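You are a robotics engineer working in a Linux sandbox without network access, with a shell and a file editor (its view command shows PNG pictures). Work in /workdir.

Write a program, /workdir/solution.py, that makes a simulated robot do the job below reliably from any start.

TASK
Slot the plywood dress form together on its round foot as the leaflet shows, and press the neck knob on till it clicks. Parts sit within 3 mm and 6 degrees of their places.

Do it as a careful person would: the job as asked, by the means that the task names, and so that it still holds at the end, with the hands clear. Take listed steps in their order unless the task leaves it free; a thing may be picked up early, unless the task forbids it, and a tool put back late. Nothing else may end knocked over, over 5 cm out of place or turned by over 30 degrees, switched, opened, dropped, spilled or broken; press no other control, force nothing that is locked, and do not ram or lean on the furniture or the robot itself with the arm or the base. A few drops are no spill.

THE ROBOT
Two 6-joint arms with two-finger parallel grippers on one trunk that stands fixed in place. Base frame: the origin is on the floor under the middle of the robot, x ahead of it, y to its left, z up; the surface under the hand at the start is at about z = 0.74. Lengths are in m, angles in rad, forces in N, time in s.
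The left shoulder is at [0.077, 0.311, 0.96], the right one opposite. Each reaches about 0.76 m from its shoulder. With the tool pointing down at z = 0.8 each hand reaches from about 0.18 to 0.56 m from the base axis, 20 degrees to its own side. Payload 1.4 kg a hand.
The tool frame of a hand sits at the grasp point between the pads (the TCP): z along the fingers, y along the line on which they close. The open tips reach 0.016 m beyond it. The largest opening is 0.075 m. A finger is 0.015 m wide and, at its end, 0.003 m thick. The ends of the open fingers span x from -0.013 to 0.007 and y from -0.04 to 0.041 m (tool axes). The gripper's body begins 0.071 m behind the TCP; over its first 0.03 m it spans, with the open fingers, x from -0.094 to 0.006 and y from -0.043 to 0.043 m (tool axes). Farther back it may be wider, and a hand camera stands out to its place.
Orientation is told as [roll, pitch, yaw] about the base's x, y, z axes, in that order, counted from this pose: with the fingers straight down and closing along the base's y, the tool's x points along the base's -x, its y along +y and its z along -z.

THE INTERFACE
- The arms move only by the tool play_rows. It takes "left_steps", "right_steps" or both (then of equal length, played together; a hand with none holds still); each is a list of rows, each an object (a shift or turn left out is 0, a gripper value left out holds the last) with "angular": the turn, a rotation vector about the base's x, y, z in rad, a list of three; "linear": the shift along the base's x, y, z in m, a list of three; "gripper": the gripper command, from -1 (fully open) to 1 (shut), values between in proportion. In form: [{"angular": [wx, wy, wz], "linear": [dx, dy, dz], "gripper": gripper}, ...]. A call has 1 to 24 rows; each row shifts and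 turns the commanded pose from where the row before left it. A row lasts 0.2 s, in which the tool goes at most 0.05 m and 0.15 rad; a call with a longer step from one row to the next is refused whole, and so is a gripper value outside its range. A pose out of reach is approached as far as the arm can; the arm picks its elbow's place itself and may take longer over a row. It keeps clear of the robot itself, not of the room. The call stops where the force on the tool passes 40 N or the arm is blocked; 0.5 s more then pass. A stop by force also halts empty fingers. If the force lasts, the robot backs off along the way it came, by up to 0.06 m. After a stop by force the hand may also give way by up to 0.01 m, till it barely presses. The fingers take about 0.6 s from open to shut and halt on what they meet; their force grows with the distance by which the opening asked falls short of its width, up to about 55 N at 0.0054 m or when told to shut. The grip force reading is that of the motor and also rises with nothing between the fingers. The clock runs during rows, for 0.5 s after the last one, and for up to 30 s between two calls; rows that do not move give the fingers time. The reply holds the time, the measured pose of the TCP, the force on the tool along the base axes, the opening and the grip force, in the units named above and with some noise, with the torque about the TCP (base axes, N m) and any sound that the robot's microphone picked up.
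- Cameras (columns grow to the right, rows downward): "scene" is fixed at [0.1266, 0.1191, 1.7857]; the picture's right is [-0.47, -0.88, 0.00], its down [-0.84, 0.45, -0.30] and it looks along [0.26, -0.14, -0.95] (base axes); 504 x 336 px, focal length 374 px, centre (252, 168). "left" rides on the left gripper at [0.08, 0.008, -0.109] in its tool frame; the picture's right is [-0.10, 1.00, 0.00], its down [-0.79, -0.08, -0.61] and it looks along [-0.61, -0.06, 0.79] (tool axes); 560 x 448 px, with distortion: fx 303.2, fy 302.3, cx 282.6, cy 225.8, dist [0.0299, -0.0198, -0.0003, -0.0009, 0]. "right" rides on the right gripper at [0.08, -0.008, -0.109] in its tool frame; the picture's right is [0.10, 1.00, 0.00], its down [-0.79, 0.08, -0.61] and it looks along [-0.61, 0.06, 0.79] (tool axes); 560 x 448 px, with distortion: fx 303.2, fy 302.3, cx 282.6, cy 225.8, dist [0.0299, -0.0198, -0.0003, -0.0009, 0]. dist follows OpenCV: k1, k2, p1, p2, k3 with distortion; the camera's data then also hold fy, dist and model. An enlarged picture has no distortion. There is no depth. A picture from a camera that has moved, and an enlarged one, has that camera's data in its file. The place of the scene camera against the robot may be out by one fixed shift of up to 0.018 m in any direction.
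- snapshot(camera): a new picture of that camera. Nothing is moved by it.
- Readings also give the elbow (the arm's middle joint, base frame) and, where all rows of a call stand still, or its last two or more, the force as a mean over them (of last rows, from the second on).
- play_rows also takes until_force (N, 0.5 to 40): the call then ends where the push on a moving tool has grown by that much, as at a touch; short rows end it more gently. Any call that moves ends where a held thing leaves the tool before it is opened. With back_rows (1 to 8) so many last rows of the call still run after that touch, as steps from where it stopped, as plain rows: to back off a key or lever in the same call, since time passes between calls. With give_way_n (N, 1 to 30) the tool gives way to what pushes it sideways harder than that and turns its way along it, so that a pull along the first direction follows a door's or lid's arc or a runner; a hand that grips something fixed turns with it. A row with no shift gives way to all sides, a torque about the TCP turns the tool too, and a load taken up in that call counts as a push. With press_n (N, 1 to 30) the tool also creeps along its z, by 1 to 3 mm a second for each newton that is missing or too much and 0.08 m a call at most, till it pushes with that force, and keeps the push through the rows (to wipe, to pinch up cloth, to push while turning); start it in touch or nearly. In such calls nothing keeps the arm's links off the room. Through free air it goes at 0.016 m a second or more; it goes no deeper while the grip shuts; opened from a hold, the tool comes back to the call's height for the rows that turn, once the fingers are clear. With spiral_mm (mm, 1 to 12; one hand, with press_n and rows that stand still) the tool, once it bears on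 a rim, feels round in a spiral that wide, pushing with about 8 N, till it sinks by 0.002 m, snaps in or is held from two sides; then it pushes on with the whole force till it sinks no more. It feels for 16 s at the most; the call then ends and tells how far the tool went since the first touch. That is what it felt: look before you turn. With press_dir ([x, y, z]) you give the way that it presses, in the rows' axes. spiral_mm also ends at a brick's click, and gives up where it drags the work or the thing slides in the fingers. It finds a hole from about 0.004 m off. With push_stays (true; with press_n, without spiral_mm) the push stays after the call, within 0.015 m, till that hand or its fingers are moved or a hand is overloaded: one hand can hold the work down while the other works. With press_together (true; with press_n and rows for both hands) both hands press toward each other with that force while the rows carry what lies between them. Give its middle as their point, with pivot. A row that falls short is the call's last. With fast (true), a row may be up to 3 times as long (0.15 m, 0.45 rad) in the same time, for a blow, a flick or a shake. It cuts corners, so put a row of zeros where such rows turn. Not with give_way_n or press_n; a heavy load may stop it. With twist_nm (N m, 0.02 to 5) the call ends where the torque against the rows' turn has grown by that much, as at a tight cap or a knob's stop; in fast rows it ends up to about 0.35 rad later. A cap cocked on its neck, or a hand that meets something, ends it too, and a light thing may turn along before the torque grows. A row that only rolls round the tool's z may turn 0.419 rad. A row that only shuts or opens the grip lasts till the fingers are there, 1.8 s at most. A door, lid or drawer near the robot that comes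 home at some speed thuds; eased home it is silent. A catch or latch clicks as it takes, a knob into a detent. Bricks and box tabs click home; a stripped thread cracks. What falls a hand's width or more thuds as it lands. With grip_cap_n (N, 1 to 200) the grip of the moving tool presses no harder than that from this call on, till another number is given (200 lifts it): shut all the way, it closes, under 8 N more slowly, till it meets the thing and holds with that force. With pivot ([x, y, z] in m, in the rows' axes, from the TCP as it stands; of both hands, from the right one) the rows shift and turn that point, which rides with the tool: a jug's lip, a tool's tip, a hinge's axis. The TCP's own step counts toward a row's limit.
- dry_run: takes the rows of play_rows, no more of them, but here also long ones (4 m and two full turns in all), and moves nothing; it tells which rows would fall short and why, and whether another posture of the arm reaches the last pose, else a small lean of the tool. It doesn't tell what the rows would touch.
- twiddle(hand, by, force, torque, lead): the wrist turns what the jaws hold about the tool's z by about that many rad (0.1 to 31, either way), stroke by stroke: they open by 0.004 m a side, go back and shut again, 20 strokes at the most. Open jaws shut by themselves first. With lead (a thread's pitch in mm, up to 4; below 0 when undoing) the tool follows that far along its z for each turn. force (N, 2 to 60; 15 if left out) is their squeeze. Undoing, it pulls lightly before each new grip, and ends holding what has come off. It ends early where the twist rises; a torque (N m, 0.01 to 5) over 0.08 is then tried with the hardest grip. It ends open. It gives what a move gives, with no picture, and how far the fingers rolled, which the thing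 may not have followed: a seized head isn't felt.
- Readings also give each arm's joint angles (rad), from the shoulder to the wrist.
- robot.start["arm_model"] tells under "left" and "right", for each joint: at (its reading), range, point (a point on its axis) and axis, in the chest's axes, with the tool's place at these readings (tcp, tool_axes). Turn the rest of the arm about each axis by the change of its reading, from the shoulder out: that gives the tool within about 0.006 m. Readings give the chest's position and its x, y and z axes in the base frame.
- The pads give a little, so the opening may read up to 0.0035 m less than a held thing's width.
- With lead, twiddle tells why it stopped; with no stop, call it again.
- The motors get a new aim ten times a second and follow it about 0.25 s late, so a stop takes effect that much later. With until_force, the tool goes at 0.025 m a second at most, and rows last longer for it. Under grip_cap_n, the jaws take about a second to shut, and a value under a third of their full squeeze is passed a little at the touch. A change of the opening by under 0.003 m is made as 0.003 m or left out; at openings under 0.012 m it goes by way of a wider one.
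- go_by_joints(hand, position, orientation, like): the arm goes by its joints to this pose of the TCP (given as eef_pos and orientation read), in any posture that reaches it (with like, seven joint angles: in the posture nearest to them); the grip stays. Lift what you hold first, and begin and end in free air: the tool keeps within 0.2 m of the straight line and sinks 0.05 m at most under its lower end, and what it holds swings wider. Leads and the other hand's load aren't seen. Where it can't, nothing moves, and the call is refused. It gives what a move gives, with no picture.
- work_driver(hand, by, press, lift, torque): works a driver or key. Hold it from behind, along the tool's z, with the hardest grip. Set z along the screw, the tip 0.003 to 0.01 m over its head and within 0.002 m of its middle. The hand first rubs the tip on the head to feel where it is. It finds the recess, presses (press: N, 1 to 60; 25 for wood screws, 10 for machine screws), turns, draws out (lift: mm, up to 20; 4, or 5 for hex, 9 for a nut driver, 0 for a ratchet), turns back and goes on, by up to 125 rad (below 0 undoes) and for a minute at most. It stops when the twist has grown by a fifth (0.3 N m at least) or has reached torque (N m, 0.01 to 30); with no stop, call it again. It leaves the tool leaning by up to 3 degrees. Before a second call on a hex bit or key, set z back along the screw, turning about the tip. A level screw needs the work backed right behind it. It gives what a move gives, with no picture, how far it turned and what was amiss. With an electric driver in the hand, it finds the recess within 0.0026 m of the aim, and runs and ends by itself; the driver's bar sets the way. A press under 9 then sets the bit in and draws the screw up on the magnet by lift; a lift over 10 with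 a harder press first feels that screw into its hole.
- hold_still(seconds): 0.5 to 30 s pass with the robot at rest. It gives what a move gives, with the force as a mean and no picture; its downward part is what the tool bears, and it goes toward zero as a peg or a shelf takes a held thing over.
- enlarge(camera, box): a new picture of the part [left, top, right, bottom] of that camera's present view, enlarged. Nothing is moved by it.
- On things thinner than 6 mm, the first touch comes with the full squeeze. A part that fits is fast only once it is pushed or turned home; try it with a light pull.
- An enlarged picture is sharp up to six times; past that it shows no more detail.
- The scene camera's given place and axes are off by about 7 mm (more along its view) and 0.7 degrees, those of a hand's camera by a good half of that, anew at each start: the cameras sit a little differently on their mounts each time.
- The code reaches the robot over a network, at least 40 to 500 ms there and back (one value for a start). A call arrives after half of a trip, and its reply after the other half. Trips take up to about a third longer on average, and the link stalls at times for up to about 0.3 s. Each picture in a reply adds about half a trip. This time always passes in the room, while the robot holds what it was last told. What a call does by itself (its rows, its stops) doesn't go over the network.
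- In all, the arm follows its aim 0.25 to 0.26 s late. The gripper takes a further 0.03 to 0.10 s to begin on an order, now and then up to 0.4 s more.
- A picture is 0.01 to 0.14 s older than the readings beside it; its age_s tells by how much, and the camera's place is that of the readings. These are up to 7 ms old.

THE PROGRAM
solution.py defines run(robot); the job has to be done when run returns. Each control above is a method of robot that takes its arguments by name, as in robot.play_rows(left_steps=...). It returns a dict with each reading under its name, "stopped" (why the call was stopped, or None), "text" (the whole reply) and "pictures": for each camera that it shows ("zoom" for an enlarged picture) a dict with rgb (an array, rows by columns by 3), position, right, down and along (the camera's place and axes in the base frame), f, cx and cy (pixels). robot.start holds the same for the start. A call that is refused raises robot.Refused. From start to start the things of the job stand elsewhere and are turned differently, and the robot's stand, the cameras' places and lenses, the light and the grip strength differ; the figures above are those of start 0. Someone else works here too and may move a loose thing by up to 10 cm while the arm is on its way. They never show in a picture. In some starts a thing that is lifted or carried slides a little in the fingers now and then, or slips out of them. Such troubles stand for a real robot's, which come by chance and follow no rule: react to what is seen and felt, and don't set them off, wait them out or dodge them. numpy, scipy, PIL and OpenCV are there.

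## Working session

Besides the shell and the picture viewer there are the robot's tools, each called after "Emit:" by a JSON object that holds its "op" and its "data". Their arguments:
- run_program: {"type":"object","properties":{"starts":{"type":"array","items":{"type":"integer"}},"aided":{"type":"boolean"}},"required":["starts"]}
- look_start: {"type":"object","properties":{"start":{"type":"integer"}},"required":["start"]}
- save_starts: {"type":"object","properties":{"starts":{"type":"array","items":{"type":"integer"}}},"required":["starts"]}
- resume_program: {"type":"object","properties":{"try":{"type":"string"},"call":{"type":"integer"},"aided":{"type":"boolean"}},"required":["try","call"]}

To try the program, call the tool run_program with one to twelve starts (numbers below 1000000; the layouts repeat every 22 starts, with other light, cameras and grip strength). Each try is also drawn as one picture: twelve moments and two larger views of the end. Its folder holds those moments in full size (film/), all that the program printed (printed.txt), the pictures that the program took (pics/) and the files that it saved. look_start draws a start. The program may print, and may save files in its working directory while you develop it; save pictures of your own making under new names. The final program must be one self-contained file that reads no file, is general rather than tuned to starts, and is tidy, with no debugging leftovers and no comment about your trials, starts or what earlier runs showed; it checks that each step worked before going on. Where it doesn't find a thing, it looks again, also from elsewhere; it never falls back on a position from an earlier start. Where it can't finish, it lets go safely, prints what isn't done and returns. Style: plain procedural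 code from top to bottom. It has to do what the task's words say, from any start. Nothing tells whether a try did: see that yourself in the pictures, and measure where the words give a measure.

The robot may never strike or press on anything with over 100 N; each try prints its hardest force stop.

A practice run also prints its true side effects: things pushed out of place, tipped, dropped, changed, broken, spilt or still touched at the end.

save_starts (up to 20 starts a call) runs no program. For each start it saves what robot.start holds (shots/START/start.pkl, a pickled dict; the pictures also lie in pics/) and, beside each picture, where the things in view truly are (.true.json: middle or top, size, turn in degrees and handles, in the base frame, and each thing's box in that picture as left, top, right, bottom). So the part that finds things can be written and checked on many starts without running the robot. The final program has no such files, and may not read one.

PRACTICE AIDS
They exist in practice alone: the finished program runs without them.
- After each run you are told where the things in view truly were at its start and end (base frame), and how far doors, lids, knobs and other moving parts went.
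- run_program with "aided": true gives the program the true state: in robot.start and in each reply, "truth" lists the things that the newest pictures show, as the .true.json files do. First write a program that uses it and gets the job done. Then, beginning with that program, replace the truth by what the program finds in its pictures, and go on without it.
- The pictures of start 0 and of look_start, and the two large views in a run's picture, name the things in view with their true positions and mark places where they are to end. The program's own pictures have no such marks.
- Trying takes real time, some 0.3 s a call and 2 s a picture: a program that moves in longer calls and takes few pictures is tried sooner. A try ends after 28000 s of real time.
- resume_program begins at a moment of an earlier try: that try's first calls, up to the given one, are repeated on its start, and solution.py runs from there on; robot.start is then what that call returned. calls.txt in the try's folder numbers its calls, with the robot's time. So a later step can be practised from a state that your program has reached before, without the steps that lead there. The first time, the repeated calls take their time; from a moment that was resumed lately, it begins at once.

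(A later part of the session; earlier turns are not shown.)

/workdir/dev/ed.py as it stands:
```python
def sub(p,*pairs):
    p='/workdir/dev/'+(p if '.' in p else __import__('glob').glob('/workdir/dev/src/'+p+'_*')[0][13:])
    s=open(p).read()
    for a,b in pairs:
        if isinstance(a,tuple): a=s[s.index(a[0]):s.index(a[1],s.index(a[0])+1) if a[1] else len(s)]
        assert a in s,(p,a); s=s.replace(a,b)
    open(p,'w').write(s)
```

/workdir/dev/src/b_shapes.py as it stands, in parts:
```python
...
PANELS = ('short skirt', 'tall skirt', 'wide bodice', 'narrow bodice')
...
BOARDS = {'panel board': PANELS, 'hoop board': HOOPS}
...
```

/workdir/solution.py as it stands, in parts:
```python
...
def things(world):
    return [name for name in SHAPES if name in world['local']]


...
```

View /tmp/m.png

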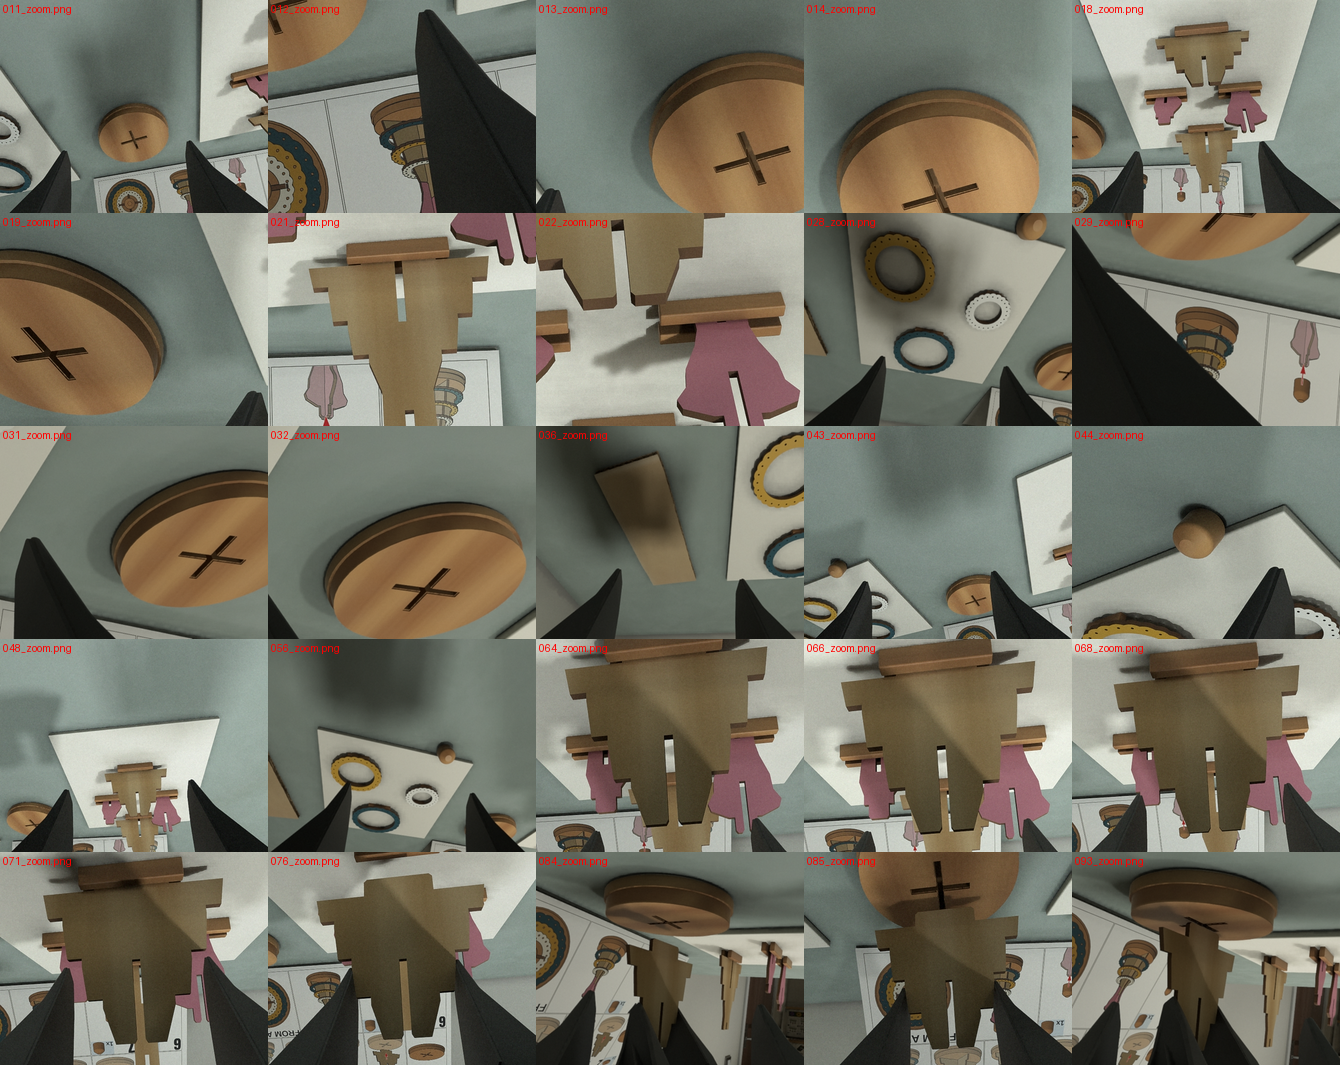

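```bash
cd /workdir/dev; export PYTHONPATH=$PYTHONPATH:/workdir/dev
python3 - <<'E'
from ed import sub
sub('g',('''def survey(world):
''','''def can_be_told(world, name):
    """A board is told by the parts on it; the knob once the panels, whose wood is like its own, are known."""
    known = set(things(world))
    if name in BOARDS:
        return len(set(BOARDS[name]) & known) > 1
    return name != 'knob' or set(PANELS) <= known


def survey(world):
'''),('''            if name not in BOARDS or len(set(BOARDS[name]) & set(things(world))) > 1:
''','''            if can_be_told(world, name):
'''))
E
awk 'length>120' src/*.py; ./build.sh final; diff src_054/g_finding.py src/g_finding.py; python3 -m pyflakes ../solution.py 2>&1 | head; cat src/b_shapes.py src/c_arm.py
```

```text
193a194,201
> def can_be_told(world, name):
>     """A board is told by the parts on it; the knob once the panels, whose wood is like its own, are known."""
>     known = set(things(world))
>     if name in BOARDS:
>         return len(set(BOARDS[name]) & known) > 1
>     return name != 'knob' or set(PANELS) <= known
> 
> 
204c212
<             if name not in BOARDS or len(set(BOARDS[name]) & set(things(world))) > 1:
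---
>             if can_be_told(world, name):
python3.13: No module named pyflakes
# ---------------------------------------------------------------- shapes

UPRIGHT = np.array([X, Z, -Y]).T


def circle(radius, count=96):
    angles = np.arange(count) * 2 * np.pi / count
    return np.c_[np.cos(angles), np.sin(angles)] * np.reshape(radius, (-1, 1))


def slab(loops, low, high, axes=np.eye(3)):
    """A solid cut from sheet, with a signed distance map of its outline."""
    outline = np.concatenate(loops)
    corner, size = outline.min(0) - 12, np.ptp(outline, axis=0) + 24
    cell = max(0.25, size.max() / 600)
    mask = np.zeros((size[::-1] / cell).astype(int) + 1, np.uint8)
    cv2.fillPoly(mask, [np.round((loop - corner) / cell * 16).astype(np.int32) for loop in loops], 1, shift=4)
    field = cv2.distanceTransform(1 - mask, cv2.DIST_L2, 5) - cv2.distanceTransform(mask, cv2.DIST_L2, 5)
    return dict(axes=axes, field=field * cell * MM, corner=corner * MM, cell=cell * MM,
                low=np.r_[outline.min(0), low] * MM, high=np.r_[outline.max(0), high] * MM)


def outline_distance(solid, points):
    index = (points[..., :2] - solid['corner']) / solid['cell']
    inside = np.clip(np.round(index).astype(int), 0, np.array(solid['field'].shape[::-1]) - 1)
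    beyond = np.linalg.norm(np.trunc(index - inside), axis=-1) * solid['cell']
    return solid['field'][inside[..., 1], inside[..., 0]] + beyond


def solid_distance(solid, points):
    points = points @ solid['axes']
    sideways = outline_distance(solid, points)
    through = np.maximum(solid['low'][2] - points[..., 2], points[..., 2] - solid['high'][2])
    return np.hypot(np.maximum(sideways, 0), np.maximum(through, 0)) + np.minimum(np.maximum(sideways, through), 0)


def rim(loop, height, side, step, axes=np.eye(3)):
    """Edge samples round a face that looks along side * z: point, tangent, both normals, is it a crease."""
    rows = []
    for a, b in zip(loop, np.roll(loop, -1, 0)):
        t, count = unit(b - a), int(np.linalg.norm(b - a) / step + 0.65)
        for k in range(count):
            point = np.r_[a + (b - a) * (k + 0.5) / count, height] * MM
            rows.append(np.r_[axes @ point, axes @ [*t, 0], axes @ [0, 0, side], axes @ [t[1], -t[0], 0], 1])
    return np.array(rows)


def face(solid, side, step):
    """Points well inside one face of a slab, each with its normal."""
    grid = np.mgrid[tuple(slice(solid['low'][i], solid['high'][i], step * MM) for i in (0, 1))].reshape(2, -1).T
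    grid = grid[outline_distance(solid, grid) < -2 * MM]
    points = np.c_[grid, np.full(len(grid), solid['high' if side > 0 else 'low'][2])]
    return np.c_[points @ solid['axes'].T, np.tile(solid['axes'][:, 2] * side, (len(grid), 1))]


def sheet_shape(loops, low, high, colour, axes=np.eye(3), step=1.6):
    solid = slab(loops, low, high, axes)
    edges = [rim(loop, height, side, step, axes) for loop in loops for height, side in ((low, -1), (high, 1))]
    return dict(solids=[solid], edges=np.concatenate(edges), colour=colour,
                skin=np.r_[face(solid, 1, 2.5 * step), face(solid, -1, 2.5 * step)])


def panel_shape(colour, one_side, other_side=None):
    outline = np.r_[one_side, np.array(other_side or one_side)[::-1] * [-1, 1]]
    return sheet_shape([outline], -2, 2, colour, UPRIGHT)


def hoop_shape(colour, outer, inner):
    crests = np.cos(np.pi * wrapped(np.arange(144), 6) / 6)
    return sheet_shape([circle(outer - 1.3 * (1 - crests), 144), circle(inner, 60)[::-1]], 0, 4, colour, step=2.4)


def foot_shape():
    arm = np.array([(2.45, 2.45), (22.8, 2.45), (22.8, -2.45)])
    cross = np.concatenate([arm @ turn(Z, 90 * k)[:2, :2] for k in range(4)])
    top, bottom = slab([circle(58), cross], -14, 0), slab([circle(59)], -22, -14)
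    edges = np.r_[rim(circle(58), 0, 1, 3), rim(cross, 0, 1, 1.6), rim(circle(59), -22, -1, 3)]
    return dict(solids=[top, bottom], edges=edges, skin=face(top, 1, 8), colour='orange')


def knob_shape():
    profile = np.array([(8.7, 10), (8.7, 0), (13, 0), (13, 18), (12, 20.7), (5.1, 27), (0, 27)]) * MM
    along = unit(np.diff(profile, axis=0))
    normals = np.c_[along[:, 1], 0 * along[:, 0], -along[:, 0]]
    corners, along = np.insert(profile, 1, 0, axis=1), np.insert(along, 1, 0, axis=1)
    half, edges, skin = turn(Z, 5), [], []
    for angle in range(0, 360, 10):
        R = turn(Z, angle)
        for i in range(1, 5 if angle % 30 else 6):
            edges.append(np.r_[R @ corners[i], R @ Y, R @ normals[i - 1], R @ normals[i], i in (1, 2, 5)])
        for i, count in ((1, 1), (2, 9), (3, 1), (4, 4)):
            for k in range(count):
                point, normal = R @ (corners[i] + (corners[i + 1] - corners[i]) * (k + 0.5) / count), R @ normals[i]
                edges.append(np.r_[point, R @ along[i], half @ normal, half.T @ normal, 0])
                skin.append(np.r_[point, normal])
    solids = [slab([circle(13)], 0, 18), slab([circle(9)], 17, 23), slab([circle(5)], 22, 27)]
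    return dict(solids=solids, edges=np.array(edges), skin=np.array(skin[::2]), colour='orange')


def slot_below(depth):
    return [(2.2, depth), (2.2, 1.5), (3.7, 0)]


def slot_above(top, floor):
    return [(3.7, top), (2.2, top - 1.5), (2.2, floor)]


SKIRT = [(21, 0), (22, 1), (22, 12), (53, 12), (50, 28), (41.4, 28), (41.4, 32.5), (38.6, 54), (30.4, 54),
         (30.4, 58.5), (27.6, 78), (19.4, 78), (19.4, 83), (13, 102)]
SHOULDER = [(13, 0), (12.6, 12), (13.6, 23), (21.1, 44.5), (22.1, 56), (27, 64), (25, 70), (8, 77.5), (8, 86.3),
            (6.3, 88)]
NECK = [(12, 44), (12, 52), (8, 52), (8, 62.3), (6.3, 64)]
SQUARE = np.array([(-1, -1), (1, -1), (1, 1), (-1, 1)]) / 2
SHAPES = {
    'foot': foot_shape(),
    'short skirt': panel_shape('tan', SKIRT + slot_above(102, 57)),
    'tall skirt': panel_shape('tan', slot_below(57) + SKIRT + [(13, 126)] + slot_above(126, 114)),
    'large hoop': hoop_shape('teal', 54, 42),
    'middle hoop': hoop_shape('yellow', 43, 31),
    'small hoop': hoop_shape('white', 32, 20),
    'wide bodice': panel_shape('pink', slot_below(12) + SHOULDER + slot_above(88, 48)),
    'narrow bodice': panel_shape('pink', slot_below(24) + [(13, 0), (15, 10), (22, 20), (23, 26), (18.5, 35)] + NECK,
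                                 slot_below(24) + [(13, 0), (14.5, 18), (16, 32)] + NECK),
    'knob': knob_shape(),
    'panel board': sheet_shape([SQUARE * (250, 280)], -8, 0, 'white', step=7),
}
SHAPES['hoop board'] = SHAPES['panel board']
PANELS = ('short skirt', 'tall skirt', 'wide bodice', 'narrow bodice')
HOOPS = ('large hoop', 'middle hoop', 'small hoop')
BOARDS = {'panel board': PANELS, 'hoop board': HOOPS}
# The outline of the rail that a panel stands in, and those of the two blocks under a hoop with a margin.
STANDS = {name: [SQUARE * (60, 17)] for name in PANELS}
STANDS.update({name: [SQUARE * (radius, 15) + (0, side * (radius - 7)) for side in (1, -1)]
               for name, radius in zip(HOOPS, (54, 43, 32))})
# Hues as the logarithms of red over green and of green over blue, then the tolerance of each.
HUES = {'orange': (0.33, 0.35, 0.15, 0.17), 'tan': (0.2, 0.31, 0.12, 0.16), 'pink': (0.42, -0.08, 0.19, 0.16),
        'teal': (-0.27, -0.07, 0.19, 0.16), 'yellow': (0.23, 0.74, 0.16, 0.36), 'white': (0.03, 0.04, 0.13, 0.16)}
TABLE = 0.74
# How far to either side a hand may go; a wall may stand beyond.
SIDE = 0.62


def middle_of(name):
    points = SHAPES[name]['edges'][:, :3]
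    return (points.min(0) + points.max(0)) / 2


def radius_of(name):
    return np.linalg.norm(SHAPES[name]['edges'][:, :3] - middle_of(name), axis=1).max()


# ---------------------------------------------------------------- arms and grippers

HANDS = {'left': 1, 'right': -1}
DOWN = np.diag([-1.0, 1, -1])
FLANGE = np.array([[0, 0, 1.0], [0, 1, 0], [-1, 0, 0]])
LOWEST = np.array([-2.583, -1.536, 0.035, -1.536, 0.035, -2.059])
HIGHEST = np.array([3.019, 2.059, 3.054, 1.536, 3.107, 2.059])
STRAIGHT = np.array([0, 0, np.pi / 2, 0, np.pi / 2, 0])
MASSES = np.array([0, 0, 1.15, 0.75, 0.6, 0, 0.75])
YIELD = np.array([0, 0.0006, 0.0008, 0.006, 0.01, 0])
STIFFNESS = np.array([80, 80, 80, 10, 10, 10])
WIDEST = 0.075
PAD = np.array([1.5, 0, 6.5]) * MM
# Cross-sections of a finger in the tool's frame: z, far x, near x, inner and outer y from the pad.
FINGER = np.array([(12.5, -4.8, 7.1, 0, 2.6), (-13.8, -28, 7.1, 1, 7.2), (-45, -61, 7.4, 2.5, 20),
                   (-58, -94, 7.5, 3, 25), (-70, -94, 7.5, 4, 25)])
PALM = np.array([(x, y, z) for x in (-94, 7) for y in (-45, 45) for z in (-70, -105)]) * MM
# The camera, its stalk, the housing and the wrist as balls: x, y, z, radius.
BALLS = np.array([(88, 0, -120, 30), (40, 0, -135, 22), (-44, 0, -115, 42), (-44, 0, -170, 85)]) * MM


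def shoulder(hand):
    return np.array([0.06, 0.3 * HANDS[hand], 0.96])


def tool_axes(heading, pitch):
    """Fingers that lean forward from straight down by the pitch and close across the heading."""
    return turn(Z, heading) @ turn(Y, -pitch) @ DOWN


def arm_chain(hand, joints):
    """A point and the axis of each joint, and the tool's pose."""
    side = HANDS[hand]
    links = ((shoulder(hand), -side * Z), ((0.02, 0, 0), Y), ((0, 0, 0.264), Y), ((0.245, 0, 0.06), Y),
             ((0.074, 0, 0), side * Z), ((0, 0, 0), -side * X))
    R, point, points, axes = np.eye(3), np.zeros(3), [], []
    for (offset, axis), angle in zip(links, joints - STRAIGHT):
        point = point + R @ offset
        points.append(point)
        axes.append(R @ axis)
        R = R @ spin(axis * angle)
    return np.array(points), np.array(axes), pose(R @ FLANGE, point + R @ [0.1663, 0, -0.044])


def arm_joints(hand, T):
    """The joint angles for a tool pose, and how far it lies inside the arm's reach."""
    side = HANDS[hand]
    wrist = apply(T, [-0.044, 0, -0.1663]) - shoulder(hand)
    swing = np.arctan2(wrist[1], wrist[0])
    R = spin(-swing * Z) @ T[:3, :3] @ FLANGE.T
    pitch, yaw = np.arctan2(-R[2, 0], R[0, 0]), np.arcsin(np.clip(R[1, 0], -1, 1))
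    rest = (spin(pitch * Y) @ spin(yaw * Z)).T @ R
    out, up = np.hypot(*wrist[:2]) - 0.02 - 0.074 * np.cos(pitch), wrist[2] + 0.074 * np.sin(pitch)
    upper, fore = 0.264, np.hypot(0.245, 0.06)
    bend = np.arccos(np.clip((out ** 2 + up ** 2 - upper ** 2 - fore ** 2) / (2 * upper * fore), -1, 1))
    lift = np.arctan2(out, up) - np.arctan2(fore * np.sin(bend), upper + fore * np.cos(bend))
    elbow = bend + np.arctan2(0.06, 0.245)
    joints = STRAIGHT + [-side * swing, lift, elbow - np.pi / 2, pitch - lift - elbow + np.pi / 2, side * yaw,
                         -side * np.arctan2(rest[2, 1], rest[1, 1])]
    return joints, upper + fore - np.hypot(out, up)


def gravity_torques(hand, joints):
    points, axes, T = arm_chain(hand, joints)
    arms = np.r_[points, [apply(T, [-0.03, 0, -0.1])]] - points[:, None]
    torques = arms[..., 0] * axes[:, None, 1] - arms[..., 1] * axes[:, None, 0]
    return 9.81 * np.triu(torques * MASSES, 1).sum(1)


def pressing(hand, joints):
    """The change of the joints' aims that makes the pads press straight down with one newton more."""
    points, axes, T = arm_chain(hand, joints)
    return (np.cross(Z, apply(T, PAD) - points) * axes).sum(1) * (1 / STIFFNESS + YIELD)


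def finger_corners(sections, side, opening):
    return np.array([(x, side * (y + opening / 2 / MM), z) for z, far, near, inner, outer in sections
                     for x in (far, near) for y in (inner, outer)]) * MM


def finger_edges(opening):
    """Samples of the edges that outline the fingers in the hand's own camera."""
    lines = (((7.1, 0.3, 12.5), (7.1, 2.5, 12.5), 3), ((7.1, 2.5, 12.5), (7, 7.2, -13.8), 16),
             ((7, 7.2, -13.8), (7.5, 24.2, -55.7), 24), ((-4.8, -0.6, 11.7), (-50.8, 2.2, -39.2), 24))
    rows = []
    for side in (1, -1):
        for a, b, count in lines:
            a, b = ((np.array(end) * MM + Y * opening / 2) * [1, side, 1] for end in (a, b))
            rows += [np.r_[a + (b - a) * t, unit(b - a)] for t in np.linspace(0, 1, count + 4)[2:-2]]
    return np.array(rows)


def gripper_hulls(opening):
    corners = [finger_corners(FINGER[k:end], side, opening) for side in (1, -1) for k, end in ((0, 2), (1, 3), (2, 5))]
    return [ConvexHull(points).equations for points in corners + [PALM]]


def gripper_balls(opening):
    """Balls that cover the hand: x, y, z, radius."""
    sections = np.array([np.interp(np.arange(-12.5, 70, 3.3), -FINGER[:, 0], column) for column in FINGER.T]).T
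    spans = np.concatenate([finger_corners(sections, side, opening) for side in (1, -1)]).reshape(-1, 2, 2, 3)
    fingers = np.concatenate([np.linspace(far, near, min(int((near - far)[0, 0] / 0.0035) + 2, 9)).reshape(-1, 3)
                              for far, near in spans])
    palm = [(x, y, -78, 8) for x in np.linspace(-86, -1, 9) for y in np.linspace(-37, 37, 8)]
    return np.r_[np.c_[fingers, 0.15 * np.maximum(-0.04 - fingers[:, 0], 0)], np.array(palm) * MM, BALLS]
```

Emit:
{"op": "run_program", "data": {"starts": [93021,93024,93017,93000,93001,93002,93003,93004,93005,93006,93007,93008]}}

```text
start 93021: the program ran to its end; ended at 985 s after 693 calls; force stops 0; side effects: none; picture: runs/056_start93021/film.png
truly, at the start (base frame, m): weighted round foot middle [0.565, -0.014, 0.751], turned -140.0 degrees; short skirt panel middle [0.467, 0.247, 0.799], turned -91.0 degrees; tall skirt panel middle [0.622, 0.243, 0.811], turned -91.0 degrees; wide bodice panel middle [0.548, 0.295, 0.792], turned -91.0 degrees; narrow bodice panel middle [0.546, 0.193, 0.78], turned -91.0 degrees; large hoop middle [0.61, -0.265, 0.758], turned -90.0 degrees; middle hoop middle [0.47, -0.317, 0.758], turned -90.0 degrees; small hoop middle [0.5, -0.19, 0.758], turned -90.0 degrees; neck knob middle [0.566, -0.375, 0.761], turned -32.0 degrees; cardboard base middle [0.522, -0.496, 0.745], turned 78.0 degrees; dress panel board middle [0.527, 0.245, 0.75], turned -91.0 degrees; dress hoop board middle [0.54, -0.255, 0.748], turned -90.0 degrees
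truly, at the end (base frame, m): weighted round foot middle [0.568, -0.015, 0.751], turned -167.0 degrees; short skirt panel middle [0.569, -0.015, 0.801], turned -167.0 degrees; tall skirt panel middle [0.569, -0.015, 0.813], turned -77.0 degrees; wide bodice panel middle [0.569, -0.015, 0.896], turned -167.0 degrees; narrow bodice panel middle [0.569, -0.011, 0.908], turned -77.0 degrees; large hoop middle [0.568, -0.014, 0.78], turned -31.0 degrees; middle hoop middle [0.569, -0.015, 0.806], turned -20.0 degrees; small hoop middle [0.569, -0.015, 0.83], turned -29.0 degrees; neck knob middle [0.569, -0.014, 0.942], turned 55.0 degrees; cardboard base middle [0.522, -0.496, 0.745], turned 78.0 degrees; dress panel board middle [0.527, 0.245, 0.75], turned -91.0 degrees; dress hoop board middle [0.54, -0.255, 0.748], turned -90.0 degrees
setback: the tall skirt would not go into its seat
done: the knob has clicked

start 93024: the program ran to its end; ended at 1034 s after 574 calls; force stops 0; side effects: none; picture: runs/056_start93024/film.png
truly, at the start (base frame, m): weighted round foot middle [0.518, 0.025, 0.751], turned -72.0 degrees; short skirt panel middle [0.455, 0.262, 0.799], turned -91.0 degrees; tall skirt panel middle [0.61, 0.258, 0.811], turned -91.0 degrees; wide bodice panel middle [0.536, 0.31, 0.792], turned -91.0 degrees; narrow bodice panel middle [0.534, 0.208, 0.78], turned -91.0 degrees; large hoop middle [0.61, -0.215, 0.758], turned -90.0 degrees; middle hoop middle [0.47, -0.267, 0.758], turned -90.0 degrees; small hoop middle [0.5, -0.14, 0.758], turned -90.0 degrees; neck knob middle [0.554, -0.306, 0.761], turned 139.0 degrees; dress hoop board middle [0.54, -0.205, 0.748], turned -90.0 degrees; cardboard base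 middle [0.498, -0.429, 0.745], turned 100.0 degrees; dress panel board middle [0.515, 0.26, 0.75], turned -91.0 degrees
truly, at the end (base frame, m): weighted round foot middle [0.518, 0.025, 0.751], turned -72.0 degrees; short skirt panel middle [0.518, 0.025, 0.801], turned -163.0 degrees; tall skirt panel middle [0.518, 0.025, 0.813], turned -72.0 degrees; wide bodice panel middle [0.518, 0.025, 0.896], turned -163.0 degrees; narrow bodice panel middle [0.518, 0.028, 0.908], turned -73.0 degrees; large hoop middle [0.518, 0.025, 0.78], turned -34.0 degrees; middle hoop middle [0.517, 0.024, 0.806], turned -94.0 degrees; small hoop middle [0.517, 0.025, 0.83], turned -34.0 degrees; neck knob middle [0.519, 0.025, 0.941], turned -146.0 degrees; cardboard base middle [0.498, -0.429, 0.745], turned 100.0 degrees; dress panel board middle [0.515, 0.26, 0.75], turned -91.0 degrees; dress hoop board middle [0.54, -0.205, 0.748], turned -90.0 degrees
done: the knob has clicked

start 93017: the program ran to its end; ended at 785 s after 492 calls; force stops 0; side effects: none; picture: runs/056_start93017/film.png
truly, at the start (base frame, m): weighted round foot middle [0.498, 0.057, 0.751], turned 1.0 degrees; short skirt panel middle [0.47, 0.282, 0.799], turned -93.0 degrees; tall skirt panel middle [0.625, 0.272, 0.811], turned -93.0 degrees; wide bodice panel middle [0.553, 0.327, 0.792], turned -93.0 degrees; narrow bodice panel middle [0.547, 0.225, 0.78], turned -93.0 degrees; large hoop middle [0.6, -0.213, 0.758], turned -91.0 degrees; middle hoop middle [0.459, -0.264, 0.758], turned -91.0 degrees; small hoop middle [0.491, -0.137, 0.758], turned -91.0 degrees; neck knob middle [0.564, -0.042, 0.753], turned 168.0 degrees; dress hoop board middle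 [0.53, -0.202, 0.748], turned -91.0 degrees; dress panel board middle [0.53, 0.278, 0.75], turned -93.0 degrees
truly, at the end (base frame, m): weighted round foot middle [0.498, 0.056, 0.751], turned 1.0 degrees; short skirt panel middle [0.498, 0.057, 0.801], turned -89.0 degrees; tall skirt panel middle [0.498, 0.056, 0.813], turned -179.0 degrees; wide bodice panel middle [0.498, 0.057, 0.896], turned -88.0 degrees; narrow bodice panel middle [0.502, 0.056, 0.908], turned -178.0 degrees; large hoop middle [0.498, 0.057, 0.78], turned -66.0 degrees; middle hoop middle [0.498, 0.057, 0.806], turned -59.0 degrees; small hoop middle [0.498, 0.056, 0.83], turned -47.0 degrees; neck knob middle [0.498, 0.056, 0.941], turned 79.0 degrees; cardboard base middle [0.507, -0.443, 0.745], turned 97.0 degrees; dress panel board middle [0.53, 0.278, 0.75], turned -93.0 degrees; dress hoop board middle [0.53, -0.203, 0.748], turned -91.0 degrees
done: the knob has clicked

start 93000: the program ran to its end; ended at 849 s after 514 calls; force stops 0; side effects: none; picture: runs/056_start93000/film.png
truly, at the start (base frame, m): weighted round foot middle [0.461, 0.086, 0.751], turned 167.0 degrees; short skirt panel middle [0.456, 0.322, 0.799], turned -89.0 degrees; tall skirt panel middle [0.611, 0.323, 0.811], turned -89.0 degrees; wide bodice panel middle [0.536, 0.373, 0.792], turned -89.0 degrees; narrow bodice panel middle [0.537, 0.271, 0.78], turned -89.0 degrees; large hoop middle [0.61, -0.165, 0.758], turned -90.0 degrees; middle hoop middle [0.47, -0.217, 0.758], turned -90.0 degrees; small hoop middle [0.5, -0.09, 0.758], turned -90.0 degrees; neck knob middle [0.441, 0.007, 0.753], turned 156.0 degrees; cardboard base middle [0.516, -0.401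, 0.745], turned 75.0 degrees; dress panel board middle [0.516, 0.322, 0.75], turned -89.0 degrees
truly, at the end (base frame, m): weighted round foot middle [0.462, 0.086, 0.751], turned 178.0 degrees; short skirt panel middle [0.462, 0.086, 0.801], turned -92.0 degrees; tall skirt panel middle [0.463, 0.086, 0.813], turned 177.0 degrees; wide bodice panel middle [0.462, 0.086, 0.896], turned -92.0 degrees; narrow bodice panel middle [0.466, 0.085, 0.908], turned 178.0 degrees; large hoop middle [0.463, 0.086, 0.78], turned -64.0 degrees; middle hoop middle [0.462, 0.086, 0.806], turned 25.0 degrees; small hoop middle [0.463, 0.086, 0.83], turned -34.0 degrees; neck knob middle [0.462, 0.085, 0.941], turned 52.0 degrees; cardboard base middle [0.516, -0.401, 0.745], turned 75.0 degrees; dress panel board middle [0.516, 0.322, 0.75], turned -90.0 degrees; dress hoop board middle [0.54, -0.155, 0.748], turned -90.0 degrees
done: the knob has clicked

start 93001: the program ran to its end; ended at 979 s after 498 calls; force stops 0; side effects: none; picture: runs/056_start93001/film.png
truly, at the start (base frame, m): weighted round foot middle [0.487, 0.07, 0.751], turned 27.0 degrees; short skirt panel middle [0.448, 0.314, 0.799], turned -73.0 degrees; tall skirt panel middle [0.597, 0.358, 0.811], turned -73.0 degrees; wide bodice panel middle [0.511, 0.385, 0.792], turned -73.0 degrees; narrow bodice panel middle [0.54, 0.287, 0.78], turned -73.0 degrees; large hoop middle [0.622, -0.167, 0.758], turned -90.0 degrees; middle hoop middle [0.482, -0.219, 0.758], turned -90.0 degrees; small hoop middle [0.512, -0.092, 0.758], turned -90.0 degrees; neck knob middle [0.363, -0.184, 0.753], turned 105.0 degrees; cardboard base middle [0.539, -0.407, 0.745],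 turned 101.0 degrees; dress panel board middle [0.506, 0.331, 0.75], turned -73.0 degrees
truly, at the end (base frame, m): weighted round foot middle [0.487, 0.07, 0.751], turned 26.0 degrees; short skirt panel middle [0.487, 0.07, 0.801], turned -154.0 degrees; tall skirt panel middle [0.487, 0.07, 0.813], turned -64.0 degrees; wide bodice panel middle [0.488, 0.069, 0.896], turned -153.0 degrees; narrow bodice panel middle [0.486, 0.073, 0.908], turned -63.0 degrees; large hoop middle [0.487, 0.07, 0.78], turned -12.0 degrees; middle hoop middle [0.487, 0.069, 0.806], turned -107.0 degrees; small hoop middle [0.488, 0.07, 0.83], turned -22.0 degrees; neck knob middle [0.488, 0.07, 0.941], turned -143.0 degrees; dress panel board middle [0.505, 0.331, 0.75], turned -73.0 degrees; cardboard base middle [0.539, -0.407, 0.745], turned 101.0 degrees; dress hoop board middle [0.552, -0.157, 0.748], turned -90.0 degrees
done: the knob has clicked

start 93002: the program ran to its end; ended at 934 s after 527 calls; force stops 0; side effects: none; picture: runs/056_start93002/film.png
truly, at the start (base frame, m): weighted round foot middle [0.518, 0.025, 0.751], turned -72.0 degrees; short skirt panel middle [0.455, 0.262, 0.799], turned -91.0 degrees; tall skirt panel middle [0.61, 0.258, 0.811], turned -91.0 degrees; wide bodice panel middle [0.536, 0.31, 0.792], turned -91.0 degrees; narrow bodice panel middle [0.534, 0.208, 0.78], turned -91.0 degrees; large hoop middle [0.61, -0.215, 0.758], turned -90.0 degrees; middle hoop middle [0.47, -0.267, 0.758], turned -90.0 degrees; small hoop middle [0.5, -0.14, 0.758], turned -90.0 degrees; neck knob middle [0.554, -0.306, 0.761], turned 139.0 degrees; cardboard base middle [0.498, -0.429, 0.745], turned 100.0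 degrees; dress panel board middle [0.515, 0.26, 0.75], turned -91.0 degrees
truly, at the end (base frame, m): weighted round foot middle [0.518, 0.026, 0.751], turned -73.0 degrees; short skirt panel middle [0.519, 0.026, 0.801], turned -163.0 degrees; tall skirt panel middle [0.519, 0.026, 0.813], turned -73.0 degrees; wide bodice panel middle [0.519, 0.026, 0.896], turned -163.0 degrees; narrow bodice panel middle [0.518, 0.029, 0.908], turned -73.0 degrees; large hoop middle [0.518, 0.026, 0.78], turned -64.0 degrees; middle hoop middle [0.518, 0.025, 0.806], turned -103.0 degrees; small hoop middle [0.519, 0.026, 0.83], turned -27.0 degrees; neck knob middle [0.519, 0.026, 0.942], turned -148.0 degrees; cardboard base middle [0.498, -0.429, 0.745], turned 100.0 degrees; dress panel board middle [0.514, 0.26, 0.75], turned -91.0 degrees; dress hoop board middle [0.54, -0.205, 0.748], turned -90.0 degrees
setback: the large hoop slipped out of the fingers
done: the knob has clicked

start 93003: the program ran to its end; ended at 865 s after 451 calls; force stops 0; side effects: none; picture: runs/056_start93003/film.png
truly, at the start (base frame, m): weighted round foot middle [0.476, 0.0, 0.751], turned -79.0 degrees; short skirt panel middle [0.457, 0.272, 0.799], turned -88.0 degrees; tall skirt panel middle [0.612, 0.277, 0.811], turned -88.0 degrees; wide bodice panel middle [0.536, 0.325, 0.792], turned -88.0 degrees; narrow bodice panel middle [0.539, 0.223, 0.78], turned -88.0 degrees; large hoop middle [0.616, -0.223, 0.758], turned -90.0 degrees; middle hoop middle [0.476, -0.274, 0.758], turned -90.0 degrees; small hoop middle [0.507, -0.147, 0.758], turned -90.0 degrees; neck knob middle [0.571, -0.312, 0.761], turned -125.0 degrees; cardboard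 base middle [0.503, -0.433, 0.745], turned 79.0 degrees; dress panel board middle [0.517, 0.274, 0.75], turned -88.0 degrees; dress hoop board middle [0.546, -0.212, 0.748], turned -90.0 degrees
truly, at the end (base frame, m): weighted round foot middle [0.477, 0.001, 0.751], turned -79.0 degrees; short skirt panel middle [0.477, 0.001, 0.801], turned -170.0 degrees; tall skirt panel middle [0.477, 0.001, 0.813], turned -79.0 degrees; wide bodice panel middle [0.477, 0.0, 0.896], turned -169.0 degrees; narrow bodice panel middle [0.477, 0.003, 0.908], turned -79.0 degrees; large hoop middle [0.477, 0.0, 0.78], turned -29.0 degrees; middle hoop middle [0.476, 0.0, 0.806], turned -123.0 degrees; small hoop middle [0.478, 0.001, 0.83], turned -42.0 degrees; neck knob middle [0.478, 0.0, 0.941], turned -61.0 degrees; cardboard base middle [0.503, -0.433, 0.745], turned 79.0 degrees; dress panel board middle [0.517, 0.274, 0.75], turned -88.0 degrees; dress hoop board middle [0.546, -0.212, 0.748], turned -90.0 degrees
done: the knob has clicked

start 93004: the program ran to its end; ended at 835 s after 536 calls; force stops 0; side effects: none; picture: runs/056_start93004/film.png
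truly, at the start (base frame, m): weighted round foot middle [0.531, 0.041, 0.751], turned -117.0 degrees; short skirt panel middle [0.469, 0.301, 0.799], turned -100.0 degrees; tall skirt panel middle [0.622, 0.274, 0.811], turned -100.0 degrees; wide bodice panel middle [0.557, 0.336, 0.792], turned -100.0 degrees; narrow bodice panel middle [0.539, 0.236, 0.78], turned -100.0 degrees; large hoop middle [0.606, -0.212, 0.758], turned -89.0 degrees; middle hoop middle [0.467, -0.266, 0.758], turned -89.0 degrees; small hoop middle [0.494, -0.139, 0.758], turned -89.0 degrees; neck knob middle [0.362, -0.288, 0.753], turned -15.0 degrees; dress panel board middle [0.528, 0.291, 0.75], turned -100.0 degrees; cardboard base middle [0.622, -0.46, 0.745], turned 95.0 degrees; dress hoop board middle [0.535, -0.203, 0.748], turned -89.0 degrees
truly, at the end (base frame, m): weighted round foot middle [0.532, 0.039, 0.751], turned -71.0 degrees; short skirt panel middle [0.533, 0.039, 0.801], turned -71.0 degrees; tall skirt panel middle [0.533, 0.039, 0.813], turned -161.0 degrees; wide bodice panel middle [0.533, 0.039, 0.896], turned -71.0 degrees; narrow bodice panel middle [0.537, 0.04, 0.908], turned -161.0 degrees; large hoop middle [0.533, 0.04, 0.78], turned -43.0 degrees; middle hoop middle [0.532, 0.039, 0.806], turned -33.0 degrees; small hoop middle [0.533, 0.039, 0.83], turned -44.0 degrees; neck knob middle [0.533, 0.039, 0.941], turned 51.0 degrees; dress panel board middle [0.528, 0.291, 0.75], turned -100.0 degrees; dress hoop board middle [0.535, -0.203, 0.748], turned -89.0 degrees; cardboard base middle [0.622, -0.46, 0.745], turned 95.0 degrees
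done: the knob has clicked

start 93005: the program ran to its end; ended at 936 s after 546 calls; force stops 0; side effects: none; picture: runs/056_start93005/film.png
truly, at the start (base frame, m): weighted round foot middle [0.47, 0.026, 0.751], turned 142.0 degrees; short skirt panel middle [0.454, 0.256, 0.799], turned -91.0 degrees; tall skirt panel middle [0.609, 0.252, 0.811], turned -91.0 degrees; wide bodice panel middle [0.535, 0.304, 0.792], turned -91.0 degrees; narrow bodice panel middle [0.533, 0.202, 0.78], turned -91.0 degrees; large hoop middle [0.61, -0.215, 0.758], turned -90.0 degrees; middle hoop middle [0.47, -0.267, 0.758], turned -90.0 degrees; small hoop middle [0.5, -0.14, 0.758], turned -90.0 degrees; neck knob middle [0.588, -0.327, 0.761], turned -84.0 degrees; dress panel board middle [0.514, 0.254, 0.75], turned -91.0 degrees; cardboard base middle [0.584, -0.457, 0.745], turned 74.0 degrees; dress hoop board middle [0.54, -0.205, 0.748], turned -90.0 degrees
truly, at the end (base frame, m): weighted round foot middle [0.473, 0.027, 0.751], turned 120.0 degrees; short skirt panel middle [0.474, 0.027, 0.801], turned -150.0 degrees; tall skirt panel middle [0.474, 0.027, 0.813], turned -60.0 degrees; wide bodice panel middle [0.474, 0.027, 0.896], turned -150.0 degrees; narrow bodice panel middle [0.472, 0.03, 0.908], turned -60.0 degrees; large hoop middle [0.473, 0.027, 0.78], turned -8.0 degrees; middle hoop middle [0.473, 0.027, 0.806], turned -91.0 degrees; small hoop middle [0.473, 0.026, 0.83], turned -23.0 degrees; neck knob middle [0.474, 0.028, 0.941], turned 7.0 degrees; dress panel board middle [0.514, 0.254, 0.75], turned -91.0 degrees; cardboard base middle [0.584, -0.457, 0.745], turned 74.0 degrees; dress hoop board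 middle [0.54, -0.205, 0.748], turned -90.0 degrees
done: the knob has clicked

start 93006: the program ran to its end; ended at 900 s after 617 calls; force stops 0; side effects: none; picture: runs/056_start93006/film.png
truly, at the start (base frame, m): weighted round foot middle [0.541, 0.037, 0.751], turned -66.0 degrees; short skirt panel middle [0.489, 0.301, 0.799], turned -92.0 degrees; tall skirt panel middle [0.644, 0.296, 0.811], turned -92.0 degrees; wide bodice panel middle [0.571, 0.348, 0.792], turned -92.0 degrees; narrow bodice panel middle [0.567, 0.247, 0.78], turned -92.0 degrees; large hoop middle [0.61, -0.215, 0.758], turned -90.0 degrees; middle hoop middle [0.47, -0.267, 0.758], turned -90.0 degrees; small hoop middle [0.5, -0.14, 0.758], turned -90.0 degrees; neck knob middle [0.413, -0.135, 0.761], turned 79.0 degrees; cardboard base middle [0.48, -0.423, 0.745], turned 89.0 degrees; dress panel board middle [0.549, 0.299, 0.75], turned -92.0 degrees; dress hoop board middle [0.54, -0.205, 0.748], turned -90.0 degrees
truly, at the end (base frame, m): weighted round foot middle [0.541, 0.037, 0.751], turned -66.0 degrees; short skirt panel middle [0.542, 0.037, 0.801], turned -156.0 degrees; tall skirt panel middle [0.542, 0.037, 0.813], turned -66.0 degrees; wide bodice panel middle [0.542, 0.037, 0.896], turned -156.0 degrees; narrow bodice panel middle [0.541, 0.04, 0.908], turned -66.0 degrees; large hoop middle [0.542, 0.037, 0.78], turned -8.0 degrees; middle hoop middle [0.542, 0.037, 0.806], turned -30.0 degrees; small hoop middle [0.542, 0.038, 0.83], turned -29.0 degrees; neck knob middle [0.542, 0.037, 0.941], turned 61.0 degrees; cardboard base middle [0.48, -0.423, 0.745], turned 89.0 degrees; dress panel board middle [0.549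, 0.299, 0.75], turned -92.0 degrees; dress hoop board middle [0.54, -0.205, 0.748], turned -90.0 degrees
setback: the tall skirt would not go into its seat
done: the knob has clicked

start 93007: the program ran to its end; ended at 824 s after 518 calls; force stops 0; side effects: none; picture: runs/056_start93007/film.png
truly, at the start (base frame, m): weighted round foot middle [0.498, 0.033, 0.751], turned -30.0 degrees; short skirt panel middle [0.474, 0.296, 0.799], turned -95.0 degrees; tall skirt panel middle [0.629, 0.283, 0.811], turned -95.0 degrees; wide bodice panel middle [0.558, 0.339, 0.792], turned -95.0 degrees; narrow bodice panel middle [0.55, 0.238, 0.78], turned -95.0 degrees; large hoop middle [0.61, -0.215, 0.758], turned -90.0 degrees; middle hoop middle [0.47, -0.267, 0.758], turned -90.0 degrees; small hoop middle [0.5, -0.14, 0.758], turned -90.0 degrees; neck knob middle [0.327, -0.117, 0.753], turned -85.0 degrees; dress hoop board middle [0.54, -0.205, 0.748], turned -90.0 degrees; dress panel board middle [0.534, 0.291, 0.75], turned -95.0 degrees
truly, at the end (base frame, m): weighted round foot middle [0.499, 0.03, 0.751], turned -3.0 degrees; short skirt panel middle [0.499, 0.03, 0.801], turned -93.0 degrees; tall skirt panel middle [0.499, 0.03, 0.813], turned 177.0 degrees; wide bodice panel middle [0.499, 0.03, 0.896], turned -94.0 degrees; narrow bodice panel middle [0.502, 0.029, 0.908], turned 176.0 degrees; large hoop middle [0.5, 0.03, 0.78], turned -66.0 degrees; middle hoop middle [0.499, 0.03, 0.806], turned 104.0 degrees; small hoop middle [0.5, 0.03, 0.83], turned -36.0 degrees; neck knob middle [0.499, 0.03, 0.941], turned -121.0 degrees; dress panel board middle [0.534, 0.291, 0.75], turned -95.0 degrees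; cardboard base middle [0.576, -0.457, 0.745], turned 61.0 degrees; dress hoop board middle [0.54, -0.205, 0.748], turned -90.0 degrees
done: the knob has clicked

start 93008: the program ran to its end; ended at 834 s after 516 calls; force stops 0; side effects: none; picture: runs/056_start93008/film.png
truly, at the start (base frame, m): weighted round foot middle [0.516, 0.042, 0.751], turned 130.0 degrees; short skirt panel middle [0.476, 0.292, 0.799], turned -90.0 degrees; tall skirt panel middle [0.631, 0.292, 0.811], turned -90.0 degrees; wide bodice panel middle [0.556, 0.342, 0.792], turned -90.0 degrees; narrow bodice panel middle [0.556, 0.241, 0.78], turned -90.0 degrees; large hoop middle [0.61, -0.22, 0.758], turned -92.0 degrees; middle hoop middle [0.468, -0.267, 0.758], turned -92.0 degrees; small hoop middle [0.502, -0.141, 0.758], turned -92.0 degrees; neck knob middle [0.361, -0.235, 0.753], turned -76.0 degrees; cardboard base middle [0.549, -0.461, 0.745], turned 77.0 degrees; dress panel board middle [0.536, 0.292, 0.75], turned -90.0 degrees; dress hoop board middle [0.54, -0.207, 0.748], turned -92.0 degrees
truly, at the end (base frame, m): weighted round foot middle [0.518, 0.044, 0.751], turned 119.0 degrees; short skirt panel middle [0.518, 0.044, 0.801], turned -152.0 degrees; tall skirt panel middle [0.518, 0.044, 0.813], turned -62.0 degrees; wide bodice panel middle [0.518, 0.044, 0.896], turned -152.0 degrees; narrow bodice panel middle [0.516, 0.047, 0.908], turned -62.0 degrees; large hoop middle [0.518, 0.043, 0.78], turned -39.0 degrees; middle hoop middle [0.518, 0.042, 0.806], turned -108.0 degrees; small hoop middle [0.518, 0.044, 0.83], turned -40.0 degrees; neck knob middle [0.517, 0.044, 0.941], turned 94.0 degrees; cardboard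 base middle [0.549, -0.461, 0.745], turned 77.0 degrees; dress panel board middle [0.536, 0.292, 0.75], turned -90.0 degrees; dress hoop board middle [0.54, -0.207, 0.748], turned -92.0 degrees
setback: the knob is not where it was
done: the knob has clicked
```

```bash
cd /workdir/dev; cp -r src src_056; cat t18.py; cat /tmp/st.py; python3 /tmp/st.py 048 | tail -30; grep -n "LOWER tall\|setback" ../runs/050_start81005/log.txt | head -60
```

```text
# repeated insertions of the narrow bodice; at odd starts the wide one is first taken away unknown to the program
import re as _re
_lower1, _fetch1 = lower, fetch
def lower(world, hand, name):
    while name == 'narrow bodice' and _S['cycles']:
        _lower1(world, hand, name); _S['cycles'] -= 1
        slacken(world, hand)
        seat = misfit(world, name)[0]
        for h in (0.02, 0.045, hover_of(name)):
            nudge(world, hand, tool_for(world, hand, name, shifted(seat, Z * h)), 0.004)
        nudge(world, hand, tool_for(world, hand, name, shifted(seat, Z * (hover_of(name) + 0.01) + _S['g'].normal(0, (0.003, 0.003, 0)))))
    return _lower1(world, hand, name)
def fetch(world, name):
    if name == 'narrow bodice' and _S['steal']:
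        _S['steal'] = False; w = 'wide bodice'; local = world['local'][w]; cov = world['P'][SLOTS[w], SLOTS[w]].copy()
        go_home(world); attach(world, world['seated'].pop(), None); pick_to_lay_down(world, w); lay_down_load(world)
        world['last_seen'].pop(w, None); put(world, w, local, 'tall skirt', cov); world['seated'].append(w); print('SAY taken away')
    return _fetch1(world, name)
def _test(robot):
    k = int(_re.search(r'start(\d+)', _os.getcwd()).group(1)); _S['g'] = np.random.default_rng(k)
    _S['cycles'], _S['steal'] = 5, k % 3 == 0
    _run(robot)
import re,glob,sys,collections,numpy as np
sys.path.insert(0,'/workdir/dev')
from core import SEATS
runs=sorted(glob.glob('/workdir/runs/0[345][0-9]_*/log.txt'))
runs=[r for r in runs if int(r.split('/')[-2][:3])>=int(sys.argv[1])]
tot=collections.Counter(); miss=collections.Counter(); jams=collections.defaultdict(list); nfit=collections.Counter(); missl=[]
for r in runs:
    L=open(r).read().split('\n'); views=[]; cur=None; last=None
    for l in L:
        if l.startswith('-- view'): cur=[int(l.split()[2]),set()]; views.append(cur)
        elif l.startswith('   saw ') and cur: cur[1].add(re.match(r'   saw +(.*?) n\d',l).group(1))
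        elif l.startswith('LOWER'):
            m=re.match(r'LOWER (.*?) (True|False) h (\S+) aside (\S+) angle (\S+) lag (\S+)',l)
            n=m.group(1); h,a,an,lg=map(float,m.groups()[2:]); tot[n]+=1
            b=SEATS[n][0]
            if m.group(2)=='True' and not any(b in v[1] for v in views[-2:]): miss[n]+=1; missl.append((r.split('/')[-2],n,views[-1][0],h))
            if lg>=12 and all(not (s-3<h<s+2.5) for s in SEATS[n][3]): jams[n].append((r.split('/')[-2][:3]+':'+r.split('/')[-2][9:],views[-1][0],h,a,an,'prev',last))
            if last is None or last[0]!=n: nfit[n]+=1
            last=(n,h,a,an)
print(len(runs),tot,miss,nfit)
print(missl[:40])
for n in jams:
    print(n,len(jams[n]))
    for j in jams[n][:14]: print('   ',*j[:5],j[6][1:])
42 Counter({'narrow bodice': 455, 'tall skirt': 337, 'middle hoop': 212, 'large hoop': 209, 'wide bodice': 199, 'short skirt': 165, 'small hoop': 150, 'knob': 116}) Counter({'narrow bodice': 4}) Counter({'wide bodice': 32, 'narrow bodice': 30, 'short skirt': 26, 'tall skirt': 26, 'middle hoop': 26, 'large hoop': 25, 'small hoop': 25, 'knob': 23})
[('052_start82001', 'narrow bodice', 158, 40.3), ('052_start82001', 'narrow bodice', 160, 28.1), ('052_start82001', 'narrow bodice', 162, 28.5), ('052_start82001', 'narrow bodice', 164, 1.8)]
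tall skirt 16
    050:81001 73 9.3 1.2 1.1 (15.3, 0.1, 0.17)
    050:81001 79 9.9 0.71 0.2 (14.8, 0.29, 0.31)
    050:81005 51 11.8 1.06 0.53 (16.7, 0.32, 0.28)
    050:81005 57 11.4 1.12 0.95 (12.0, 1.03, 0.61)
    050:81005 63 11.4 1.31 0.85 (12.0, 0.79, 0.54)
    050:81005 69 11.0 1.03 0.8 (11.3, 1.05, 0.62)
    050:81008 72 10.3 0.36 0.78 (15.6, 0.64, 0.26)
    050:81008 80 8.6 1.58 0.62 (10.7, 1.82, 0.84)
    050:81009 68 10.7 0.99 0.21 (16.0, 0.78, 0.51)
    050:81010 57 11.8 1.31 0.97 (14.7, 0.76, 0.67)
    050:81010 63 11.2 0.32 0.1 (15.6, 0.26, 0.26)
    052:82004 65 11.1 0.58 0.65 (16.6, 0.17, 0.69)
    053:81003 58 11.2 0.45 0.37 (17.4, 0.6, 0.48)
    053:82001 53 10.8 0.79 0.84 (15.4, 0.32, 0.18)
narrow bodice 2
    050:81009 198 23.7 1.96 1.95 (26.9, 1.27, 0.39)
    052:82001 154 40.0 3.21 3.38 (43.7, 2.03, 1.03)
short skirt 2
    052:91010 27 11.8 0.58 4.5 (11.9, 1.22, 0.21)
    052:91010 35 12.3 2.63 4.36 (12.2, 2.73, 0.22)
wide bodice 1
    053:81003 156 12.0 2.18 1.45 (15.1, 0.6, 0.1)
101:setback: the short skirt slipped out of the fingers
212:LOWER tall skirt True h 118.6 aside 1.56 angle 0.66 lag 4.3
220:LOWER tall skirt True h 105.7 aside 0.53 angle 0.06 lag 3.3
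228:LOWER tall skirt True h 86.8 aside 0.55 angle 0.09 lag 2.2
237:LOWER tall skirt True h 61.4 aside 0.14 angle 0.06 lag 1.9
246:LOWER tall skirt True h 40.5 aside 0.51 angle 0.35 lag 2.7
255:LOWER tall skirt True h 16.7 aside 0.32 angle 0.28 lag 4.3
264:LOWER tall skirt True h 11.8 aside 1.06 angle 0.53 lag 14.9
274:LOWER tall skirt True h 15.7 aside 0.58 angle 0.55 lag 2.4
283:LOWER tall skirt True h 12.0 aside 1.03 angle 0.61 lag 10.5
292:LOWER tall skirt True h 11.4 aside 1.12 angle 0.95 lag 22.0
302:LOWER tall skirt True h 12.8 aside 0.78 angle 0.74 lag 5.2
311:LOWER tall skirt True h 12.0 aside 0.79 angle 0.54 lag 8.2
320:LOWER tall skirt True h 11.4 aside 1.31 angle 0.85 lag 20.3
330:LOWER tall skirt True h 13.8 aside 0.73 angle 0.64 lag 3.3
339:LOWER tall skirt True h 11.3 aside 1.05 angle 0.62 lag 9.2
348:LOWER tall skirt True h 11.0 aside 1.03 angle 0.80 lag 20.4
349:setback: the tall skirt would not go into its seat
368:LOWER tall skirt True h 115.3 aside 1.12 angle 0.20 lag 6.9
377:LOWER tall skirt True h 105.5 aside 0.71 angle 0.25 lag 7.8
386:LOWER tall skirt True h 81.9 aside 2.49 angle 0.40 lag 10.9
397:LOWER tall skirt True h 83.9 aside 0.53 angle 0.20 lag 1.1
406:LOWER tall skirt True h 60.7 aside 1.28 angle 0.19 lag 1.2
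415:LOWER tall skirt True h 61.3 aside 1.31 angle 1.43 lag 1.2
424:LOWER tall skirt True h 41.0 aside 0.72 angle 0.51 lag 2.2
433:LOWER tall skirt True h 37.6 aside 0.55 angle 1.07 lag 2.2
441:LOWER tall skirt True h 37.5 aside 0.35 angle 1.23 lag 2.2
450:LOWER tall skirt True h 12.9 aside 0.37 angle 0.47 lag 1.0
459:LOWER tall skirt True h 3.9 aside 0.42 angle 0.40 lag 5.2
468:LOWER tall skirt True h -0.2 aside 0.26 angle 0.13 lag 4.6
478:LOWER tall skirt True h 0.0 aside 0.35 angle 0.15 lag 3.4
778:setback: the wide bodice slipped out of the fingers
830:setback: the fingers did not close on the wide bodice as they should
```

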